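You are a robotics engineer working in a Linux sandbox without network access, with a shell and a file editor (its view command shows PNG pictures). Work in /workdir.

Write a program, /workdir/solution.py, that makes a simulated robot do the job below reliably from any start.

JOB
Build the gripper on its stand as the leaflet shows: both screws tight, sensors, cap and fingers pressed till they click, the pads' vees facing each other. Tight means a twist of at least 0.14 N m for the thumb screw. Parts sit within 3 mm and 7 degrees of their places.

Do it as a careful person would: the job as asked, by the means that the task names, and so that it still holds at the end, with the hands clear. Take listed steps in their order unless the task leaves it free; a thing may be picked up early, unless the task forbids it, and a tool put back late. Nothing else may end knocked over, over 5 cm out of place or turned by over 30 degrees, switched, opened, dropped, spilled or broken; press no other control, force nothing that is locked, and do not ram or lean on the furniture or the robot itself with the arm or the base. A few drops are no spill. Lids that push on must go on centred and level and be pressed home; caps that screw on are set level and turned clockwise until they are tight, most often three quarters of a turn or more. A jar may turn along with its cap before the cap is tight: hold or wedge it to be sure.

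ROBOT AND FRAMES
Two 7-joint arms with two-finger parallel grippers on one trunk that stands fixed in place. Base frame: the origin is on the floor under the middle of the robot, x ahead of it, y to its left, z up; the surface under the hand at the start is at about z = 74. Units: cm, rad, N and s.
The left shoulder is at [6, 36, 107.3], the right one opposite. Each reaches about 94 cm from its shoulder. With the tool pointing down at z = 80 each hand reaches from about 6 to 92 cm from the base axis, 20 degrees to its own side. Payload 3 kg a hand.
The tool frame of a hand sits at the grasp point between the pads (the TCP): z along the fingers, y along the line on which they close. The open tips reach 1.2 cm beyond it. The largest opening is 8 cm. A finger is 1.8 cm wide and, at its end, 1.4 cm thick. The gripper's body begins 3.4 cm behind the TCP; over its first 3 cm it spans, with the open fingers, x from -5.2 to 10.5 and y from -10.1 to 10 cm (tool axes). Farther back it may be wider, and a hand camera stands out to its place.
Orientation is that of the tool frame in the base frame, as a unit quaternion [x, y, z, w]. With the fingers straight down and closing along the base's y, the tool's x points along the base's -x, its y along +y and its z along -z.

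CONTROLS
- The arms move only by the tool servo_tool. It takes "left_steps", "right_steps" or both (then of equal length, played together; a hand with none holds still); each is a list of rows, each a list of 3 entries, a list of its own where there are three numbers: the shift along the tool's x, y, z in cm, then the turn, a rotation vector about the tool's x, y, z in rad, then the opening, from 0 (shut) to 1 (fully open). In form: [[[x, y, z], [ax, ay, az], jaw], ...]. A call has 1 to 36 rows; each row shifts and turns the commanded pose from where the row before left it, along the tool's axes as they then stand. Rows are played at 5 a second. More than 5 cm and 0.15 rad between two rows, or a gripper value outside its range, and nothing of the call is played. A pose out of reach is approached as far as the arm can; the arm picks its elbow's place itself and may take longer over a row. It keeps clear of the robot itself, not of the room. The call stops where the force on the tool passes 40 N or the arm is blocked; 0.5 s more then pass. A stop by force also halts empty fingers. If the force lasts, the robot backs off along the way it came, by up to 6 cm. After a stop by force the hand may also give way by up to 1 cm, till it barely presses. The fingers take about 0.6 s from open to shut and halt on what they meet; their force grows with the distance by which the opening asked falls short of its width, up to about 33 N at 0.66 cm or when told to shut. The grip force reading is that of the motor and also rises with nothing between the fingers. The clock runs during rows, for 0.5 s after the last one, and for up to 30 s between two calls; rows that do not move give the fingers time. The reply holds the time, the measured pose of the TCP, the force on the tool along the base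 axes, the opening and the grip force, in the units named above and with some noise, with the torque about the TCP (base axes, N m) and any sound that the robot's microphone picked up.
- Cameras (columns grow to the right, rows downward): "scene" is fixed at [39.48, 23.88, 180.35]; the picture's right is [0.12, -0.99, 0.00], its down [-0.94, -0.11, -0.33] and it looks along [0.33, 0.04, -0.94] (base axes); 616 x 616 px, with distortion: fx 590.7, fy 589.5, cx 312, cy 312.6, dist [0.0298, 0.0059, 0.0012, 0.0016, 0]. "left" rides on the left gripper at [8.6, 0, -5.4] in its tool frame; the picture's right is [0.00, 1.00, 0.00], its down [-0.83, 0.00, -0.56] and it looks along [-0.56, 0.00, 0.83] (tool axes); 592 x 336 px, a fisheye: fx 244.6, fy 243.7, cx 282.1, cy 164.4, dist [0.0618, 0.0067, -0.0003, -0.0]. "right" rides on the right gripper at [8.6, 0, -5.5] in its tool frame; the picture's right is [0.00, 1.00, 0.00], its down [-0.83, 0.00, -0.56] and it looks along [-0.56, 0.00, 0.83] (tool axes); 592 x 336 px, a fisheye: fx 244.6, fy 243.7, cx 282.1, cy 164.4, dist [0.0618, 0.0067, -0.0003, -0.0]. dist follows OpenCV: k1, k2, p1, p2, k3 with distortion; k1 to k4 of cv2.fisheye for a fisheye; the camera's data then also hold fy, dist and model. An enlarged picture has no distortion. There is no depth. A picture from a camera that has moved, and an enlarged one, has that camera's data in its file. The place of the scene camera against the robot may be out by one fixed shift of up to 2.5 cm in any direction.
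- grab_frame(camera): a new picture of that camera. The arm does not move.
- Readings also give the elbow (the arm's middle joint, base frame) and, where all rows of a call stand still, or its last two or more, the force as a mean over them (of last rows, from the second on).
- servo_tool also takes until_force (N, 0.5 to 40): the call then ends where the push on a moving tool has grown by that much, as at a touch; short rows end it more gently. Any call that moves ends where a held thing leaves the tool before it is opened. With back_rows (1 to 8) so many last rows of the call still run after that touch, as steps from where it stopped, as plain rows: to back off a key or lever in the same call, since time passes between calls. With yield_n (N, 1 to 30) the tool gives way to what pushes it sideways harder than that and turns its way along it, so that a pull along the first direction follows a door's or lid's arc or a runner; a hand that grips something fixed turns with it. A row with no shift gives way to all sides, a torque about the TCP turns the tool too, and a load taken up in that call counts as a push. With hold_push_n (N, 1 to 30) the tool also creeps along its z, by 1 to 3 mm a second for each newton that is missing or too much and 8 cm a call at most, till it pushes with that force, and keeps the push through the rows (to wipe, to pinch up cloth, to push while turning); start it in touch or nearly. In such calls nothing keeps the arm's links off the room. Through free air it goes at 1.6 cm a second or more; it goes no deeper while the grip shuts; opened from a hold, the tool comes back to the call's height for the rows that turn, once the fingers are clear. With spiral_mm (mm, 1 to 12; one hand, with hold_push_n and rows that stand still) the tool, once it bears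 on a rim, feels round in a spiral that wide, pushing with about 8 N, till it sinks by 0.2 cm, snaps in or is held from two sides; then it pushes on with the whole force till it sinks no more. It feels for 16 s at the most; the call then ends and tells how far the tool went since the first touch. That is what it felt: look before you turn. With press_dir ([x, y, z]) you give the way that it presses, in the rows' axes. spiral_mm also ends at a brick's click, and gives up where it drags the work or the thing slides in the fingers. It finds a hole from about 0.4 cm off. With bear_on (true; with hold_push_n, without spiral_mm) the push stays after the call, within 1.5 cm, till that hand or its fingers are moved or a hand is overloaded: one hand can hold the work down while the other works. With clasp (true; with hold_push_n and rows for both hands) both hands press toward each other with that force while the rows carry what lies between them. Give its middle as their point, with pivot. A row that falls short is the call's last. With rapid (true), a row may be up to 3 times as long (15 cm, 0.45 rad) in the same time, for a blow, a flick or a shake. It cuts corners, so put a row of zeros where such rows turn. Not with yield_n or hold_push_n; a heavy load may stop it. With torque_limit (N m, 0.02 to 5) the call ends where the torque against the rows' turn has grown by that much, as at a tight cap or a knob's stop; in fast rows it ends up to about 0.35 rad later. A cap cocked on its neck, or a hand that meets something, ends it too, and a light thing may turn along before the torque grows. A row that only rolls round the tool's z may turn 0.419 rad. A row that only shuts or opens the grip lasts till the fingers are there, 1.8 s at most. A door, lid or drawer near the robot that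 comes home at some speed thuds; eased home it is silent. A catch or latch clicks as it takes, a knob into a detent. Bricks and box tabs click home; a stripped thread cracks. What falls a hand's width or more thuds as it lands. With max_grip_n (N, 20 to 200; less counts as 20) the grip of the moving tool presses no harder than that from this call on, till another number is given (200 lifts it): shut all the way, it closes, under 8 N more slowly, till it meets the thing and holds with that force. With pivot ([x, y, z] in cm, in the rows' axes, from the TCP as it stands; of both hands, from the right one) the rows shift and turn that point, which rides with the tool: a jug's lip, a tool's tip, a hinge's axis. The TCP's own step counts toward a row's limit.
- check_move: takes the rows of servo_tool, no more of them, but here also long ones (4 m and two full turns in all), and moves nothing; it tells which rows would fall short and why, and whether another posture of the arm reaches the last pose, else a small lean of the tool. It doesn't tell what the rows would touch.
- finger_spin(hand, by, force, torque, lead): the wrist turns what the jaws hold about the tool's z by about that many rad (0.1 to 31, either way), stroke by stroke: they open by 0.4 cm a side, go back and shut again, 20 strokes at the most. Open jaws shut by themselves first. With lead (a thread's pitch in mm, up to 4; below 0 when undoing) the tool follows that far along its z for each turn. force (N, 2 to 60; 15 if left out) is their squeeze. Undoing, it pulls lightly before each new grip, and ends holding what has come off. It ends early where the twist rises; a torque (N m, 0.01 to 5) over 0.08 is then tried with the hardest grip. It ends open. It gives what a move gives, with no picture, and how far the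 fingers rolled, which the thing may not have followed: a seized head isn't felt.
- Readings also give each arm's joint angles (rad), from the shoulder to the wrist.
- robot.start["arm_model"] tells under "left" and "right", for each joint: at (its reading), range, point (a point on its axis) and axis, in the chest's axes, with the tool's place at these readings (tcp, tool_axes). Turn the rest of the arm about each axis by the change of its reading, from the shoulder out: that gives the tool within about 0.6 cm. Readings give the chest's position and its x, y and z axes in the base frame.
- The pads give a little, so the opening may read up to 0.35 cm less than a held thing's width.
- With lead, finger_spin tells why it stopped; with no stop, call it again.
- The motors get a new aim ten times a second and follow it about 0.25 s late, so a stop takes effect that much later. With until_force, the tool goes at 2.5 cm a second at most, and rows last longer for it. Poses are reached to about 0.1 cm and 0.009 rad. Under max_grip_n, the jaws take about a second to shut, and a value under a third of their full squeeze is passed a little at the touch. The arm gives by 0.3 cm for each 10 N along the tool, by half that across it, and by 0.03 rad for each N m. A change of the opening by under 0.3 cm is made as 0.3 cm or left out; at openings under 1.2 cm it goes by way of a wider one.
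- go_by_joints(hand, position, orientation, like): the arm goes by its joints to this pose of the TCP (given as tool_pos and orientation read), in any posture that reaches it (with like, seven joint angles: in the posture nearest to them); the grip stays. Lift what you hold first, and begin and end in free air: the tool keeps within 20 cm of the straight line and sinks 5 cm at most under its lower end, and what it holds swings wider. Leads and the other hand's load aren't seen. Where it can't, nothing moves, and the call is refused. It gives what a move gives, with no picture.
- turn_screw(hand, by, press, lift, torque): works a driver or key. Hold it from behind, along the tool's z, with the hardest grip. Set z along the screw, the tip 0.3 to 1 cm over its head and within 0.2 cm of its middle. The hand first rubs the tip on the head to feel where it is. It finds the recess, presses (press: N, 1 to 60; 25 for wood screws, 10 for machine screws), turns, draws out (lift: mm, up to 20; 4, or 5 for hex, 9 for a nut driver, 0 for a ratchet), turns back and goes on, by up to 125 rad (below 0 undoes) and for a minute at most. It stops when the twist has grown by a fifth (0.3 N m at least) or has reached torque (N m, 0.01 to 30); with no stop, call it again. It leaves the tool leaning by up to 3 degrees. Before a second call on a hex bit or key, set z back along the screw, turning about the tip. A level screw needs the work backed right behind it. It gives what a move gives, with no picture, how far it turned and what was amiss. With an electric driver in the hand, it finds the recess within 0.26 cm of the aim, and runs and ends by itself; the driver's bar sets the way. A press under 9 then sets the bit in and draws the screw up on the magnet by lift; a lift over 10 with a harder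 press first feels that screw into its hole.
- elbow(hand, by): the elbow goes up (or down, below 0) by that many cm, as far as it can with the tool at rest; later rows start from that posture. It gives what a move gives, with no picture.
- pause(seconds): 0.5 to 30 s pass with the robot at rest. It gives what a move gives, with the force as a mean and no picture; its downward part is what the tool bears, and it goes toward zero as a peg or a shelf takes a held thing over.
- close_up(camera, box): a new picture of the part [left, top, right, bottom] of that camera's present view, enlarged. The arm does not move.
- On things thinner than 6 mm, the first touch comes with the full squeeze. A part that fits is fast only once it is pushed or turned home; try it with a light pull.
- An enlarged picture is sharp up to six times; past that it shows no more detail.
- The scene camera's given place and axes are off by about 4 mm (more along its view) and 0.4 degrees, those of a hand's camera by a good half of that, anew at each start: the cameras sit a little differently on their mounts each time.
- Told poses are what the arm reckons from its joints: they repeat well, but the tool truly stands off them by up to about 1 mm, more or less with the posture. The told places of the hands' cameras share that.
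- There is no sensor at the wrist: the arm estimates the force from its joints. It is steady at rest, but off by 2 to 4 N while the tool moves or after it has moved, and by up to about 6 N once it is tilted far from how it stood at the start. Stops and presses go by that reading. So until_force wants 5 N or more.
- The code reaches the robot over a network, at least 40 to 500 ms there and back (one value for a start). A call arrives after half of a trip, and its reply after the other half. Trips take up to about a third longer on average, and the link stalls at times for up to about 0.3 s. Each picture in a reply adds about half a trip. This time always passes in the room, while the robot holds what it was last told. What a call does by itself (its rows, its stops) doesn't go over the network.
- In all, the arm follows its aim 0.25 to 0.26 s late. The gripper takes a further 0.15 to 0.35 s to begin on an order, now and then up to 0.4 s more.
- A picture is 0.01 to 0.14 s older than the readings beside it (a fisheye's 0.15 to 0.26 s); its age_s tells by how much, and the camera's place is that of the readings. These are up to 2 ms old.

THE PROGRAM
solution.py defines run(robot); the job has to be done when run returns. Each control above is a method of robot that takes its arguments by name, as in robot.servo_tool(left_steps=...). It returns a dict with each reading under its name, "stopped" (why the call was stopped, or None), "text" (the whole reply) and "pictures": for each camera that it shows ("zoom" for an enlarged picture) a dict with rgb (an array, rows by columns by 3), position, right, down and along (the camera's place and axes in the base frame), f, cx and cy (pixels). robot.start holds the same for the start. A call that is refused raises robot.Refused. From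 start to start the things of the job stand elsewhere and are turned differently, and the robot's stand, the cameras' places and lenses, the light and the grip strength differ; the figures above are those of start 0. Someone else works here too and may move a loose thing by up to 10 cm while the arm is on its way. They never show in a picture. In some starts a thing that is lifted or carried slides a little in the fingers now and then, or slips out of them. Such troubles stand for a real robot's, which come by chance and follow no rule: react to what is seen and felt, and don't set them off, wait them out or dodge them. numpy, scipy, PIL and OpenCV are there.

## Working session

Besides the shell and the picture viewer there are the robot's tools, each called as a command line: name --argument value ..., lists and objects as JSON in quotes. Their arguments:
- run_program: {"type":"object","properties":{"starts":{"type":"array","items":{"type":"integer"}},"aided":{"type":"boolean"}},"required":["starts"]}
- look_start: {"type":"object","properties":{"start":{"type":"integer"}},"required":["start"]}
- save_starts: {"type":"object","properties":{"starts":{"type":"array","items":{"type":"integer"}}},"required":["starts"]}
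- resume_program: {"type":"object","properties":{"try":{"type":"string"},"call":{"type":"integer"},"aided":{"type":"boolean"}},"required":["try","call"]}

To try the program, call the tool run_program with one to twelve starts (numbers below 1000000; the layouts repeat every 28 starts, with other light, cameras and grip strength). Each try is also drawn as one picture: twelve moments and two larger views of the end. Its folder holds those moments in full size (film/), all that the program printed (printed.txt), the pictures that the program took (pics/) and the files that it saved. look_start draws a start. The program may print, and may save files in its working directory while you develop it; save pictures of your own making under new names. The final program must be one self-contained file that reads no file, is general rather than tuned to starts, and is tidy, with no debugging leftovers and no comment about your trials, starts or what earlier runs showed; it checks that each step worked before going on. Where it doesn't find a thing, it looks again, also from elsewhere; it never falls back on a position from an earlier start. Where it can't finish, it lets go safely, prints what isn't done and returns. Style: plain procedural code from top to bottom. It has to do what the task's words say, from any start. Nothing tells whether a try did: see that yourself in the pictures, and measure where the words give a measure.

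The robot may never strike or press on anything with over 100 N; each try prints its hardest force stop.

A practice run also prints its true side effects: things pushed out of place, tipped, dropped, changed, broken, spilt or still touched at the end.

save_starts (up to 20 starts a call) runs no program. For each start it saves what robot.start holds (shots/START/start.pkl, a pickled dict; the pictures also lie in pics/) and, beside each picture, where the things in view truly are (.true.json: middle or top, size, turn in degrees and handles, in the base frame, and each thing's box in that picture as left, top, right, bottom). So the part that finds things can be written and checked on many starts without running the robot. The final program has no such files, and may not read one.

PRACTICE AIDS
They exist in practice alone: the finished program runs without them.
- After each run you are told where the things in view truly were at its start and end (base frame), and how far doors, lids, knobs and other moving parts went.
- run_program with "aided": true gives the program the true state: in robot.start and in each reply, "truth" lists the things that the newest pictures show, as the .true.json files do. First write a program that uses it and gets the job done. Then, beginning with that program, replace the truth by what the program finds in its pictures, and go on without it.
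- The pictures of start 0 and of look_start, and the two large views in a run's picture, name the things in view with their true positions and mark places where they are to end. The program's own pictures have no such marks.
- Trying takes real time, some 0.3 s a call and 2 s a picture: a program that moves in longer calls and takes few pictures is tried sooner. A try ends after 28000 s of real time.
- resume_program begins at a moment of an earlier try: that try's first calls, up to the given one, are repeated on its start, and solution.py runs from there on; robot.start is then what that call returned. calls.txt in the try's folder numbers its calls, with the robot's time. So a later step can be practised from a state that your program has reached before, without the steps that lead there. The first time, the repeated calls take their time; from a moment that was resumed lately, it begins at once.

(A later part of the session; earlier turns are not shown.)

run_program --starts '[174,175,176,177,178,179,180,181,182,183]'

```text
start 174: the program ran to its end; ended at 1134 s after 425 calls; force stops 0; side effects: none; picture: runs/042_start174/film.png
truly, at the start (base frame, cm): gripper housing middle [84.7, 36.8, 76.4], turned 94.0 degrees; steel piston middle [65.2, -1.9, 75.8], turned 74.0 degrees; brass bush middle [60.2, 1.6, 74.5], turned 59.0 degrees; red wedge middle [55.8, 5.6, 74.6], turned 87.0 degrees; base jaw middle [67.7, 21.3, 75.6], turned -32.0 degrees; orange vee pad middle [80.9, 7.5, 74.9], turned -87.0 degrees; base jaw middle [77.5, -5.2, 75.6], turned -167.0 degrees; orange vee pad middle [81.3, -10.4, 74.9], turned -112.0 degrees; cover plate middle [60.8, 41.6, 74.2], turned -118.0 degrees; blue finger middle [67.1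, 13.8, 74.9], turned -121.0 degrees; blue finger middle [60.9, -23.7, 74.9], turned 77.0 degrees; thumb screw middle [69.7, -13.0, 74.8], turned -109.0 degrees; yellow sensor middle [78.4, -16.0, 74.6], turned 154.0 degrees; thumb screw middle [80.3, -27.0, 74.8], turned -101.0 degrees; yellow sensor middle [72.2, -21.8, 74.6], turned -129.0 degrees; grease cap middle [66.7, -31.0, 77.0], turned -90.0 degrees
truly, at the end (base frame, cm): gripper housing middle [72.0, 5.0, 79.4], turned -90.0 degrees; steel piston middle [72.0, 5.0, 79.8], turned -110.0 degrees; brass bush middle [72.0, 5.0, 79.9], turned -137.0 degrees; red wedge middle [72.0, 4.9, 81.0], turned 90.0 degrees; base jaw middle [72.1, 2.0, 82.0], turned -91.0 degrees; orange vee pad middle [72.1, 2.3, 87.9], turned -90.0 degrees; base jaw middle [72.1, 7.8, 82.0], turned 89.0 degrees; orange vee pad middle [72.1, 7.6, 87.9], turned 90.0 degrees; cover plate middle [72.1, 5.0, 82.0], turned 89.0 degrees; blue finger middle [72.1, 7.8, 85.4], turned 89.0 degrees; blue finger middle [72.1, 2.1, 85.4], turned -91.0 degrees; thumb screw middle [74.1, 0.8, 83.0], turned 55.0 degrees; yellow sensor middle [70.0, 0.8, 82.2], turned 162.0 degrees; thumb screw middle [70.0, 9.2, 83.0], turned 50.0 degrees; yellow sensor middle [74.1, 9.2, 82.2], turned 38.0 degrees; grease cap middle [72.0, 5.0, 82.7], turned -135.0 degrees
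Setback: the piston is not where it was
Setback: the screw slipped out of the fingers
The gripper is built.

start 175: the program ran to its end; ended at 1107 s after 376 calls; force stops 0; side effects: none; picture: runs/042_start175/film.png
truly, at the start (base frame, cm): gripper housing middle [56.3, 24.9, 76.4], turned 80.0 degrees; steel piston middle [64.4, 39.5, 75.8], turned -81.0 degrees; brass bush middle [59.9, 44.2, 74.5], turned -62.0 degrees; red wedge middle [64.6, 21.3, 74.6], turned 47.0 degrees; base jaw middle [59.8, 13.2, 75.6], turned -7.0 degrees; orange vee pad middle [59.7, 6.5, 74.9], turned -47.0 degrees; base jaw middle [74.1, -1.2, 75.6], turned -8.0 degrees; orange vee pad middle [79.1, 23.0, 74.9], turned -144.0 degrees; cover plate middle [77.7, 46.8, 74.2], turned -106.0 degrees; blue finger middle [64.2, 28.4, 74.9], turned 113.0 degrees; blue finger middle [76.7, 30.4, 74.9], turned -135.0 degrees; thumb screw middle [74.4, 32.1, 74.7], turned 34.0 degrees; yellow sensor middle [76.4, -12.2, 74.6], turned 68.0 degrees; thumb screw middle [54.2, -10.8, 74.8], turned -38.0 degrees; yellow sensor middle [58.1, -2.3, 74.6], turned 61.0 degrees; grease cap middle [66.7, -16.0, 77.0], turned -90.0 degrees
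truly, at the end (base frame, cm): gripper housing middle [72.0, 20.0, 79.4], turned -90.0 degrees; steel piston middle [72.0, 19.9, 79.8], turned 98.0 degrees; brass bush middle [72.0, 20.0, 79.9], turned 107.0 degrees; red wedge middle [71.9, 19.9, 81.0], turned -90.0 degrees; base jaw middle [72.0, 22.9, 82.0], turned 89.0 degrees; orange vee pad middle [72.0, 22.7, 87.9], turned 89.0 degrees; base jaw middle [72.0, 17.0, 82.0], turned -90.0 degrees; orange vee pad middle [72.1, 17.3, 87.9], turned -91.0 degrees; cover plate middle [72.0, 20.0, 82.0], turned 90.0 degrees; blue finger middle [72.0, 17.1, 85.4], turned -91.0 degrees; blue finger middle [72.0, 22.9, 85.4], turned 89.0 degrees; thumb screw middle [69.9, 24.2, 83.0], turned -14.0 degrees; yellow sensor middle [69.9, 15.8, 82.2], turned -178.0 degrees; thumb screw middle [74.0, 15.8, 83.0], turned 165.0 degrees; yellow sensor middle [74.0, 24.2, 82.2], turned 71.0 degrees; grease cap middle [72.0, 20.0, 82.7], turned 27.0 degrees
The gripper is built.

start 176: the program ran to its end; ended at 1023 s after 360 calls; force stops 0; side effects: none; picture: runs/042_start176/film.png
truly, at the start (base frame, cm): gripper housing middle [80.4, 23.6, 76.4], turned -99.0 degrees; steel piston middle [56.5, 15.4, 75.8], turned -38.0 degrees; brass bush middle [64.7, 41.3, 74.5], turned -35.0 degrees; red wedge middle [60.7, 24.2, 74.6], turned -133.0 degrees; base jaw middle [62.3, 8.7, 75.6], turned 166.0 degrees; orange vee pad middle [81.1, -21.7, 74.9], turned 27.0 degrees; base jaw middle [56.2, -19.8, 75.6], turned 166.0 degrees; orange vee pad middle [62.3, 3.7, 74.9], turned 76.0 degrees; cover plate middle [82.9, 40.9, 74.2], turned -116.0 degrees; blue finger middle [74.3, -21.6, 74.9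], turned -139.0 degrees; blue finger middle [56.7, -30.6, 74.9], turned -126.0 degrees; thumb screw middle [66.5, -36.0, 74.8], turned -113.0 degrees; yellow sensor middle [73.3, -9.5, 74.6], turned -162.0 degrees; thumb screw middle [75.7, -28.3, 74.8], turned -14.0 degrees; yellow sensor middle [81.9, 8.0, 74.6], turned -134.0 degrees; grease cap middle [66.7, -26.0, 77.0], turned -90.0 degrees
truly, at the end (base frame, cm): gripper housing middle [72.0, 10.0, 79.4], turned 90.0 degrees; steel piston middle [72.1, 10.0, 79.8], turned 128.0 degrees; brass bush middle [72.0, 10.0, 79.9], turned 130.0 degrees; red wedge middle [72.0, 10.0, 81.0], turned 90.0 degrees; base jaw middle [72.1, 12.9, 82.0], turned 90.0 degrees; orange vee pad middle [72.1, 12.6, 87.9], turned 91.0 degrees; base jaw middle [72.0, 7.1, 82.0], turned -90.0 degrees; orange vee pad middle [72.0, 7.4, 87.9], turned -90.0 degrees; cover plate middle [72.1, 10.0, 82.0], turned 90.0 degrees; blue finger middle [72.0, 7.2, 85.4], turned -90.0 degrees; blue finger middle [72.1, 12.8, 85.4], turned 90.0 degrees; thumb screw middle [70.0, 14.2, 83.0], turned 44.0 degrees; yellow sensor middle [70.0, 5.8, 82.2], turned -106.0 degrees; thumb screw middle [74.1, 5.8, 83.0], turned -154.0 degrees; yellow sensor middle [74.1, 14.2, 82.2], turned 88.0 degrees; grease cap middle [72.0, 10.0, 82.7], turned -92.0 degrees
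Setback: the finger slipped out of the fingers
The gripper is built.

start 177: the program ran to its end; ended at 1495 s after 474 calls; force stops 0; side effects: gripper sensor on the floor; picture: runs/042_start177/film.png
truly, at the start (base frame, cm): gripper housing middle [75.4, 33.5, 76.4], turned 125.0 degrees; steel piston middle [66.5, 28.2, 75.8], turned -3.0 degrees; brass bush middle [58.6, 36.2, 74.5], turned -120.0 degrees; red wedge middle [63.7, 11.0, 74.6], turned 88.0 degrees; base jaw middle [58.4, -7.0, 75.6], turned 171.0 degrees; orange vee pad middle [78.5, 21.8, 74.9], turned -128.0 degrees; base jaw middle [76.1, -22.4, 75.6], turned -133.0 degrees; orange vee pad middle [64.0, 19.1, 74.9], turned 11.0 degrees; cover plate middle [78.3, 48.5, 74.2], turned -75.0 degrees; blue finger middle [73.5, 1.3, 74.9], turned 81.0 degrees; blue finger middle [57.5, 2.1, 74.9], turned 74.0 degrees; thumb screw middle [81.5, -3.9, 74.7], turned -146.0 degrees; yellow sensor middle [77.4, -15.8, 74.6], turned 103.0 degrees; thumb screw middle [83.0, 8.1, 74.8], turned -21.0 degrees; yellow sensor middle [72.0, -8.7, 74.6], turned -65.0 degrees; grease cap middle [66.7, -21.0, 77.0], turned -90.0 degrees
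truly, at the end (base frame, cm): gripper housing middle [72.0, 15.0, 79.4], turned 89.0 degrees; steel piston middle [72.0, 15.0, 79.8], turned -45.0 degrees; brass bush middle [72.0, 15.0, 79.9], turned -165.0 degrees; red wedge middle [72.0, 15.1, 81.0], turned 89.0 degrees; base jaw middle [72.0, 12.2, 82.0], turned -91.0 degrees; orange vee pad middle [78.5, 21.8, 74.9], turned -128.0 degrees; base jaw middle [72.1, 18.0, 82.0], turned 89.0 degrees; orange vee pad middle [64.0, 19.1, 74.9], turned 11.0 degrees; cover plate middle [72.1, 15.1, 82.0], turned 89.0 degrees; blue finger middle [73.5, 1.3, 74.9], turned 81.0 degrees; blue finger middle [57.5, 2.1, 74.9], turned 74.0 degrees; thumb screw middle [70.0, 19.3, 83.0], turned 82.0 degrees; yellow sensor middle [55.3, -8.8, 0.6], turned 113.0 degrees; thumb screw middle [74.0, 10.8, 83.0], turned 151.0 degrees; yellow sensor middle [69.9, 10.9, 82.2], turned -107.0 degrees; grease cap middle [72.0, 15.0, 82.7], turned 29.0 degrees
Setback: the piston slipped out of the fingers
Setback: the piston slipped out of the fingers
Setback: the sensor slipped out of the fingers
Setback: no sensor is to be seen
Setback: no sensor is to be seen
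Setback: no sensor is to be seen
Setback: no sensor is to be seen
Setback: no sensor is to be seen
Not finished (no sensor is to be seen). Still to be mounted: second sensor, first finger, second finger, first pad, second pad.

start 178: the program ran to its end; ended at 1086 s after 391 calls; force stops 0; side effects: none; picture: runs/042_start178/film.png
truly, at the start (base frame, cm): gripper housing middle [72.0, 25.1, 76.4], turned -103.0 degrees; steel piston middle [73.2, 14.0, 75.8], turned 42.0 degrees; brass bush middle [84.7, 26.2, 74.5], turned 126.0 degrees; red wedge middle [68.0, 14.8, 74.6], turned 54.0 degrees; base jaw middle [66.7, 3.5, 75.6], turned -46.0 degrees; orange vee pad middle [65.8, -2.3, 74.9], turned -162.0 degrees; base jaw middle [78.8, -14.7, 75.6], turned 144.0 degrees; orange vee pad middle [64.6, -7.2, 74.9], turned -117.0 degrees; cover plate middle [87.0, 40.8, 74.2], turned -128.0 degrees; blue finger middle [63.1, -21.3, 74.9], turned -158.0 degrees; blue finger middle [63.9, -33.6, 74.9], turned 38.0 degrees; thumb screw middle [84.3, -31.8, 74.8], turned -68.0 degrees; yellow sensor middle [61.5, 9.2, 74.6], turned -137.0 degrees; thumb screw middle [60.7, -5.5, 74.7], turned 81.0 degrees; yellow sensor middle [80.7, -21.8, 74.6], turned -112.0 degrees; grease cap middle [71.7, -31.0, 77.0], turned -90.0 degrees
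truly, at the end (base frame, cm): gripper housing middle [77.0, 5.0, 79.4], turned 89.0 degrees; steel piston middle [77.0, 5.1, 79.8], turned -38.0 degrees; brass bush middle [77.0, 5.0, 79.9], turned -69.0 degrees; red wedge middle [77.0, 5.1, 81.0], turned -91.0 degrees; base jaw middle [76.9, 2.1, 82.0], turned -91.0 degrees; orange vee pad middle [77.0, 7.6, 87.9], turned 89.0 degrees; base jaw middle [77.0, 7.9, 82.0], turned 89.0 degrees; orange vee pad middle [76.9, 2.4, 87.9], turned -91.0 degrees; cover plate middle [76.9, 5.0, 82.0], turned 89.0 degrees; blue finger middle [77.0, 7.8, 85.4], turned 89.0 degrees; blue finger middle [76.9, 2.2, 85.4], turned -91.0 degrees; thumb screw middle [75.0, 9.3, 83.0], turned 62.0 degrees; yellow sensor middle [74.9, 0.9, 82.2], turned -108.0 degrees; thumb screw middle [79.0, 0.8, 83.0], turned 112.0 degrees; yellow sensor middle [79.1, 9.2, 82.2], turned 76.0 degrees; grease cap middle [77.0, 5.0, 82.7], turned 29.0 degrees
Setback: the fingers did not get hold of the sensor
The gripper is built.

start 179: the program ran to its end; ended at 1072 s after 349 calls; force stops 0; side effects: none; picture: runs/042_start179/film.png
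truly, at the start (base frame, cm): gripper housing middle [71.9, 21.6, 76.4], turned -100.0 degrees; steel piston middle [74.8, 30.6, 75.8], turned -144.0 degrees; brass bush middle [62.9, 35.7, 74.5], turned -25.0 degrees; red wedge middle [63.2, 23.4, 74.6], turned 170.0 degrees; base jaw middle [58.8, 13.9, 75.6], turned 42.0 degrees; orange vee pad middle [77.4, -22.0, 74.9], turned 72.0 degrees; base jaw middle [76.4, -5.7, 75.6], turned 71.0 degrees; orange vee pad middle [61.4, -33.7, 74.9], turned 71.0 degrees; cover plate middle [81.9, 42.2, 74.2], turned -87.0 degrees; blue finger middle [61.4, -4.1, 74.9], turned -51.0 degrees; blue finger middle [71.7, -11.9, 74.9], turned -155.0 degrees; thumb screw middle [58.9, 3.1, 74.7], turned 113.0 degrees; yellow sensor middle [60.1, -11.2, 74.6], turned 101.0 degrees; thumb screw middle [77.5, -34.8, 74.7], turned -158.0 degrees; yellow sensor middle [70.5, -27.9, 74.6], turned -153.0 degrees; grease cap middle [66.7, -31.0, 77.0], turned -90.0 degrees
truly, at the end (base frame, cm): gripper housing middle [72.0, 5.0, 79.4], turned 90.0 degrees; steel piston middle [71.9, 5.0, 79.8], turned 24.0 degrees; brass bush middle [72.0, 5.0, 79.9], turned 152.0 degrees; red wedge middle [71.9, 5.0, 81.0], turned 90.0 degrees; base jaw middle [72.0, 2.2, 82.0], turned -90.0 degrees; orange vee pad middle [72.1, 2.5, 87.9], turned -90.0 degrees; base jaw middle [72.0, 7.8, 82.0], turned 90.0 degrees; orange vee pad middle [72.1, 7.6, 87.9], turned 90.0 degrees; cover plate middle [72.0, 5.0, 82.0], turned 90.0 degrees; blue finger middle [72.0, 7.8, 85.4], turned -180.0 degrees; blue finger middle [72.0, 2.3, 85.4], turned -91.0 degrees; thumb screw middle [69.9, 9.2, 83.0], turned 67.0 degrees; yellow sensor middle [74.0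, 9.2, 82.2], turned 65.0 degrees; thumb screw middle [74.0, 0.8, 83.0], turned 82.0 degrees; yellow sensor middle [69.9, 0.8, 82.2], turned -91.0 degrees; grease cap middle [72.0, 5.0, 82.7], turned 58.0 degrees
Setback: the pad is not where it was
The gripper is built.

start 180: the program ran to its end; ended at 1054 s after 364 calls; force stops 0; side effects: none; picture: runs/042_start180/film.png
truly, at the start (base frame, cm): gripper housing middle [80.2, 18.2, 76.4], turned 108.0 degrees; steel piston middle [59.0, 15.8, 75.8], turned 165.0 degrees; brass bush middle [80.0, 30.7, 74.5], turned 119.0 degrees; red wedge middle [63.8, 31.6, 74.6], turned 67.0 degrees; base jaw middle [60.7, 5.7, 75.6], turned 131.0 degrees; orange vee pad middle [82.8, -15.6, 74.9], turned 66.0 degrees; base jaw middle [84.3, 1.2, 75.6], turned -12.0 degrees; orange vee pad middle [83.6, -10.7, 74.9], turned 159.0 degrees; cover plate middle [79.8, 41.7, 74.2], turned -112.0 degrees; blue finger middle [82.1, -26.8, 74.9], turned 110.0 degrees; blue finger middle [78.6, -41.4, 74.9], turned 167.0 degrees; thumb screw middle [53.5, -16.1, 74.7], turned -180.0 degrees; yellow sensor middle [77.1, -15.3, 74.6], turned 23.0 degrees; thumb screw middle [55.8, 7.5, 74.8], turned -121.0 degrees; yellow sensor middle [62.5, -1.6, 74.6], turned -90.0 degrees; grease cap middle [66.7, -31.0, 77.0], turned -90.0 degrees
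truly, at the end (base frame, cm): gripper housing middle [72.0, 5.0, 79.4], turned 90.0 degrees; steel piston middle [72.1, 5.1, 79.8], turned 94.0 degrees; brass bush middle [72.1, 5.1, 79.9], turned -75.0 degrees; red wedge middle [72.1, 5.1, 81.0], turned -91.0 degrees; base jaw middle [72.1, 8.1, 82.0], turned 90.0 degrees; orange vee pad middle [72.0, 2.5, 87.9], turned -91.0 degrees; base jaw middle [72.0, 2.2, 82.0], turned -90.0 degrees; orange vee pad middle [72.1, 7.8, 87.9], turned 90.0 degrees; cover plate middle [72.1, 5.1, 82.0], turned 90.0 degrees; blue finger middle [72.0, 2.3, 85.4], turned -90.0 degrees; blue finger middle [72.1, 8.0, 85.4], turned 180.0 degrees; thumb screw middle [74.1, 0.8, 83.0], turned 112.0 degrees; yellow sensor middle [70.0, 0.8, 82.2], turned -111.0 degrees; thumb screw middle [70.0, 9.2, 83.0], turned 2.0 degrees; yellow sensor middle [74.1, 9.2, 82.2], turned 92.0 degrees; grease cap middle [72.0, 5.0, 82.7], turned -94.0 degrees
Setback: the housing slipped out of the fingers
Setback: the pad is not where it was
The gripper is built.

start 181: the program ran to its end; ended at 1228 s after 384 calls; force stops 0; side effects: none; picture: runs/042_start181/film.png
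truly, at the start (base frame, cm): gripper housing middle [82.0, 29.4, 76.4], turned -83.0 degrees; steel piston middle [81.5, -9.0, 75.8], turned 151.0 degrees; brass bush middle [60.8, 5.1, 74.5], turned 59.0 degrees; red wedge middle [77.1, 13.4, 74.6], turned 129.0 degrees; base jaw middle [72.9, -25.7, 75.6], turned -18.0 degrees; orange vee pad middle [79.7, -33.3, 74.9], turned -92.0 degrees; base jaw middle [76.0, -39.4, 75.6], turned -62.0 degrees; orange vee pad middle [58.0, -22.8, 74.9], turned 66.0 degrees; cover plate middle [71.2, 27.3, 75.4], turned -87.0 degrees; blue finger middle [62.6, -8.1, 74.9], turned 16.0 degrees; blue finger middle [79.9, -17.1, 74.9], turned -103.0 degrees; thumb screw middle [56.1, -35.8, 74.8], turned -107.0 degrees; yellow sensor middle [57.6, -12.8, 74.6], turned 159.0 degrees; thumb screw middle [55.7, -1.4, 74.8], turned -108.0 degrees; yellow sensor middle [72.6, -46.9, 74.6], turned 175.0 degrees; grease cap middle [66.7, -41.0, 77.0], turned -90.0 degrees
truly, at the end (base frame, cm): gripper housing middle [72.0, -5.0, 79.4], turned -90.0 degrees; steel piston middle [72.0, -4.9, 79.8], turned -169.0 degrees; brass bush middle [72.0, -4.9, 79.9], turned -136.0 degrees; red wedge middle [72.0, -4.8, 81.0], turned 89.0 degrees; base jaw middle [72.1, -2.0, 82.0], turned 90.0 degrees; orange vee pad middle [71.9, -7.5, 87.9], turned -88.0 degrees; base jaw middle [72.0, -7.8, 82.0], turned -90.0 degrees; orange vee pad middle [72.0, -2.2, 87.9], turned 90.0 degrees; cover plate middle [72.0, -4.9, 82.0], turned -91.0 degrees; blue finger middle [72.1, -2.0, 85.4], turned 90.0 degrees; blue finger middle [72.0, -7.7, 85.4], turned -90.0 degrees; thumb screw middle [70.0, -0.8, 83.0], turned 17.0 degrees; yellow sensor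 middle [74.1, -0.8, 82.2], turned 88.0 degrees; thumb screw middle [74.0, -9.2, 83.0], turned 26.0 degrees; yellow sensor middle [69.9, -9.2, 82.2], turned -112.0 degrees; grease cap middle [72.0, -5.0, 82.7], turned 104.0 degrees
Setback: the screw slipped out of the fingers
The gripper is built.

start 182: the program ran to its end; ended at 1039 s after 363 calls; force stops 1, the hardest at 40 N; side effects: none; picture: runs/042_start182/film.png
truly, at the start (base frame, cm): gripper housing middle [61.6, 34.9, 76.4], turned -132.0 degrees; steel piston middle [61.8, 13.0, 75.8], turned -97.0 degrees; brass bush middle [72.7, 37.8, 74.5], turned 61.0 degrees; red wedge middle [88.7, 44.4, 74.6], turned -27.0 degrees; base jaw middle [79.1, 4.7, 75.6], turned -23.0 degrees; orange vee pad middle [59.6, -21.8, 74.9], turned 17.0 degrees; base jaw middle [56.1, 5.3, 75.6], turned 149.0 degrees; orange vee pad middle [61.8, 4.5, 74.9], turned 57.0 degrees; cover plate middle [71.5, 52.5, 75.4], turned -84.0 degrees; blue finger middle [63.1, 23.9, 74.9], turned 71.0 degrees; blue finger middle [76.2, -11.8, 74.9], turned 99.0 degrees; thumb screw middle [78.5, -2.9, 74.7], turned -178.0 degrees; yellow sensor middle [58.9, -6.9, 74.6], turned -149.0 degrees; thumb screw middle [80.7, -21.4, 74.8], turned -99.0 degrees; yellow sensor middle [61.2, -12.4, 74.6], turned 71.0 degrees; grease cap middle [66.7, -16.0, 77.0], turned -90.0 degrees
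truly, at the end (base frame, cm): gripper housing middle [72.0, 20.0, 79.4], turned 89.0 degrees; steel piston middle [72.0, 20.1, 79.8], turned 82.0 degrees; brass bush middle [72.0, 20.1, 79.9], turned -133.0 degrees; red wedge middle [72.0, 20.0, 81.0], turned -91.0 degrees; base jaw middle [72.0, 22.9, 82.0], turned 89.0 degrees; orange vee pad middle [72.0, 17.4, 87.9], turned -90.0 degrees; base jaw middle [72.0, 17.1, 82.0], turned -91.0 degrees; orange vee pad middle [72.0, 22.6, 87.9], turned 89.0 degrees; cover plate middle [72.0, 20.1, 82.0], turned 89.0 degrees; blue finger middle [72.0, 22.8, 85.4], turned 89.0 degrees; blue finger middle [72.0, 17.2, 85.4], turned 180.0 degrees; thumb screw middle [70.0, 24.2, 83.0], turned 14.0 degrees; yellow sensor middle [69.9, 15.8, 82.2], turned -108.0 degrees; thumb screw middle [74.0, 15.8, 83.0], turned 46.0 degrees; yellow sensor middle [74.1, 24.2, 82.2], turned 60.0 degrees; grease cap middle [72.0, 20.0, 82.7], turned -137.0 degrees
The gripper is built.

start 183: the program ran to its end; ended at 1132 s after 374 calls; force stops 0; side effects: none; picture: runs/042_start183/film.png
truly, at the start (base frame, cm): gripper housing middle [67.6, 37.8, 76.4], turned 179.0 degrees; steel piston middle [81.5, 33.1, 75.8], turned -27.0 degrees; brass bush middle [61.5, 28.9, 74.5], turned -72.0 degrees; red wedge middle [64.2, 23.7, 74.6], turned -116.0 degrees; base jaw middle [82.4, 18.3, 75.6], turned 114.0 degrees; orange vee pad middle [57.5, -0.1, 74.9], turned 21.0 degrees; base jaw middle [79.2, -7.4, 75.6], turned -18.0 degrees; orange vee pad middle [58.0, -11.8, 74.9], turned 115.0 degrees; cover plate middle [63.3, 52.1, 74.2], turned -96.0 degrees; blue finger middle [61.3, 12.6, 74.9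], turned -99.0 degrees; blue finger middle [57.0, 21.0, 74.9], turned -63.0 degrees; thumb screw middle [68.2, 11.2, 74.8], turned -96.0 degrees; yellow sensor middle [65.1, -24.3, 74.6], turned 69.0 degrees; thumb screw middle [63.7, 18.7, 74.7], turned -145.0 degrees; yellow sensor middle [79.0, -16.1, 74.6], turned -81.0 degrees; grease cap middle [66.7, -16.0, 77.0], turned -90.0 degrees
truly, at the end (base frame, cm): gripper housing middle [72.0, 20.0, 79.4], turned -90.0 degrees; steel piston middle [72.0, 20.0, 79.8], turned 145.0 degrees; brass bush middle [72.0, 20.0, 79.9], turned 95.0 degrees; red wedge middle [72.0, 20.1, 81.0], turned 90.0 degrees; base jaw middle [72.0, 17.2, 82.0], turned -90.0 degrees; orange vee pad middle [72.1, 17.5, 87.9], turned -90.0 degrees; base jaw middle [72.1, 22.9, 82.0], turned 90.0 degrees; orange vee pad middle [72.1, 22.7, 87.9], turned 90.0 degrees; cover plate middle [72.1, 20.0, 82.0], turned 90.0 degrees; blue finger middle [72.0, 17.3, 85.4], turned 180.0 degrees; blue finger middle [72.1, 22.9, 85.4], turned -180.0 degrees; thumb screw middle [74.0, 15.8, 83.0], turned 58.0 degrees; yellow sensor middle [74.1, 24.2, 82.2], turned 133.0 degrees; thumb screw middle [70.0, 24.2, 83.0], turned 10.0 degrees; yellow sensor middle [69.9, 15.8, 82.2], turned -179.0 degrees; grease cap middle [72.0, 20.0, 82.7], turned -39.0 degrees
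The gripper is built.
```

```bash
cd /workdir && cmp solution.py final_042.py && echo same && wc -l solution.py && python3 -m py_compile solution.py && echo compiles
```

```text
same
1976 solution.py
compiles
```

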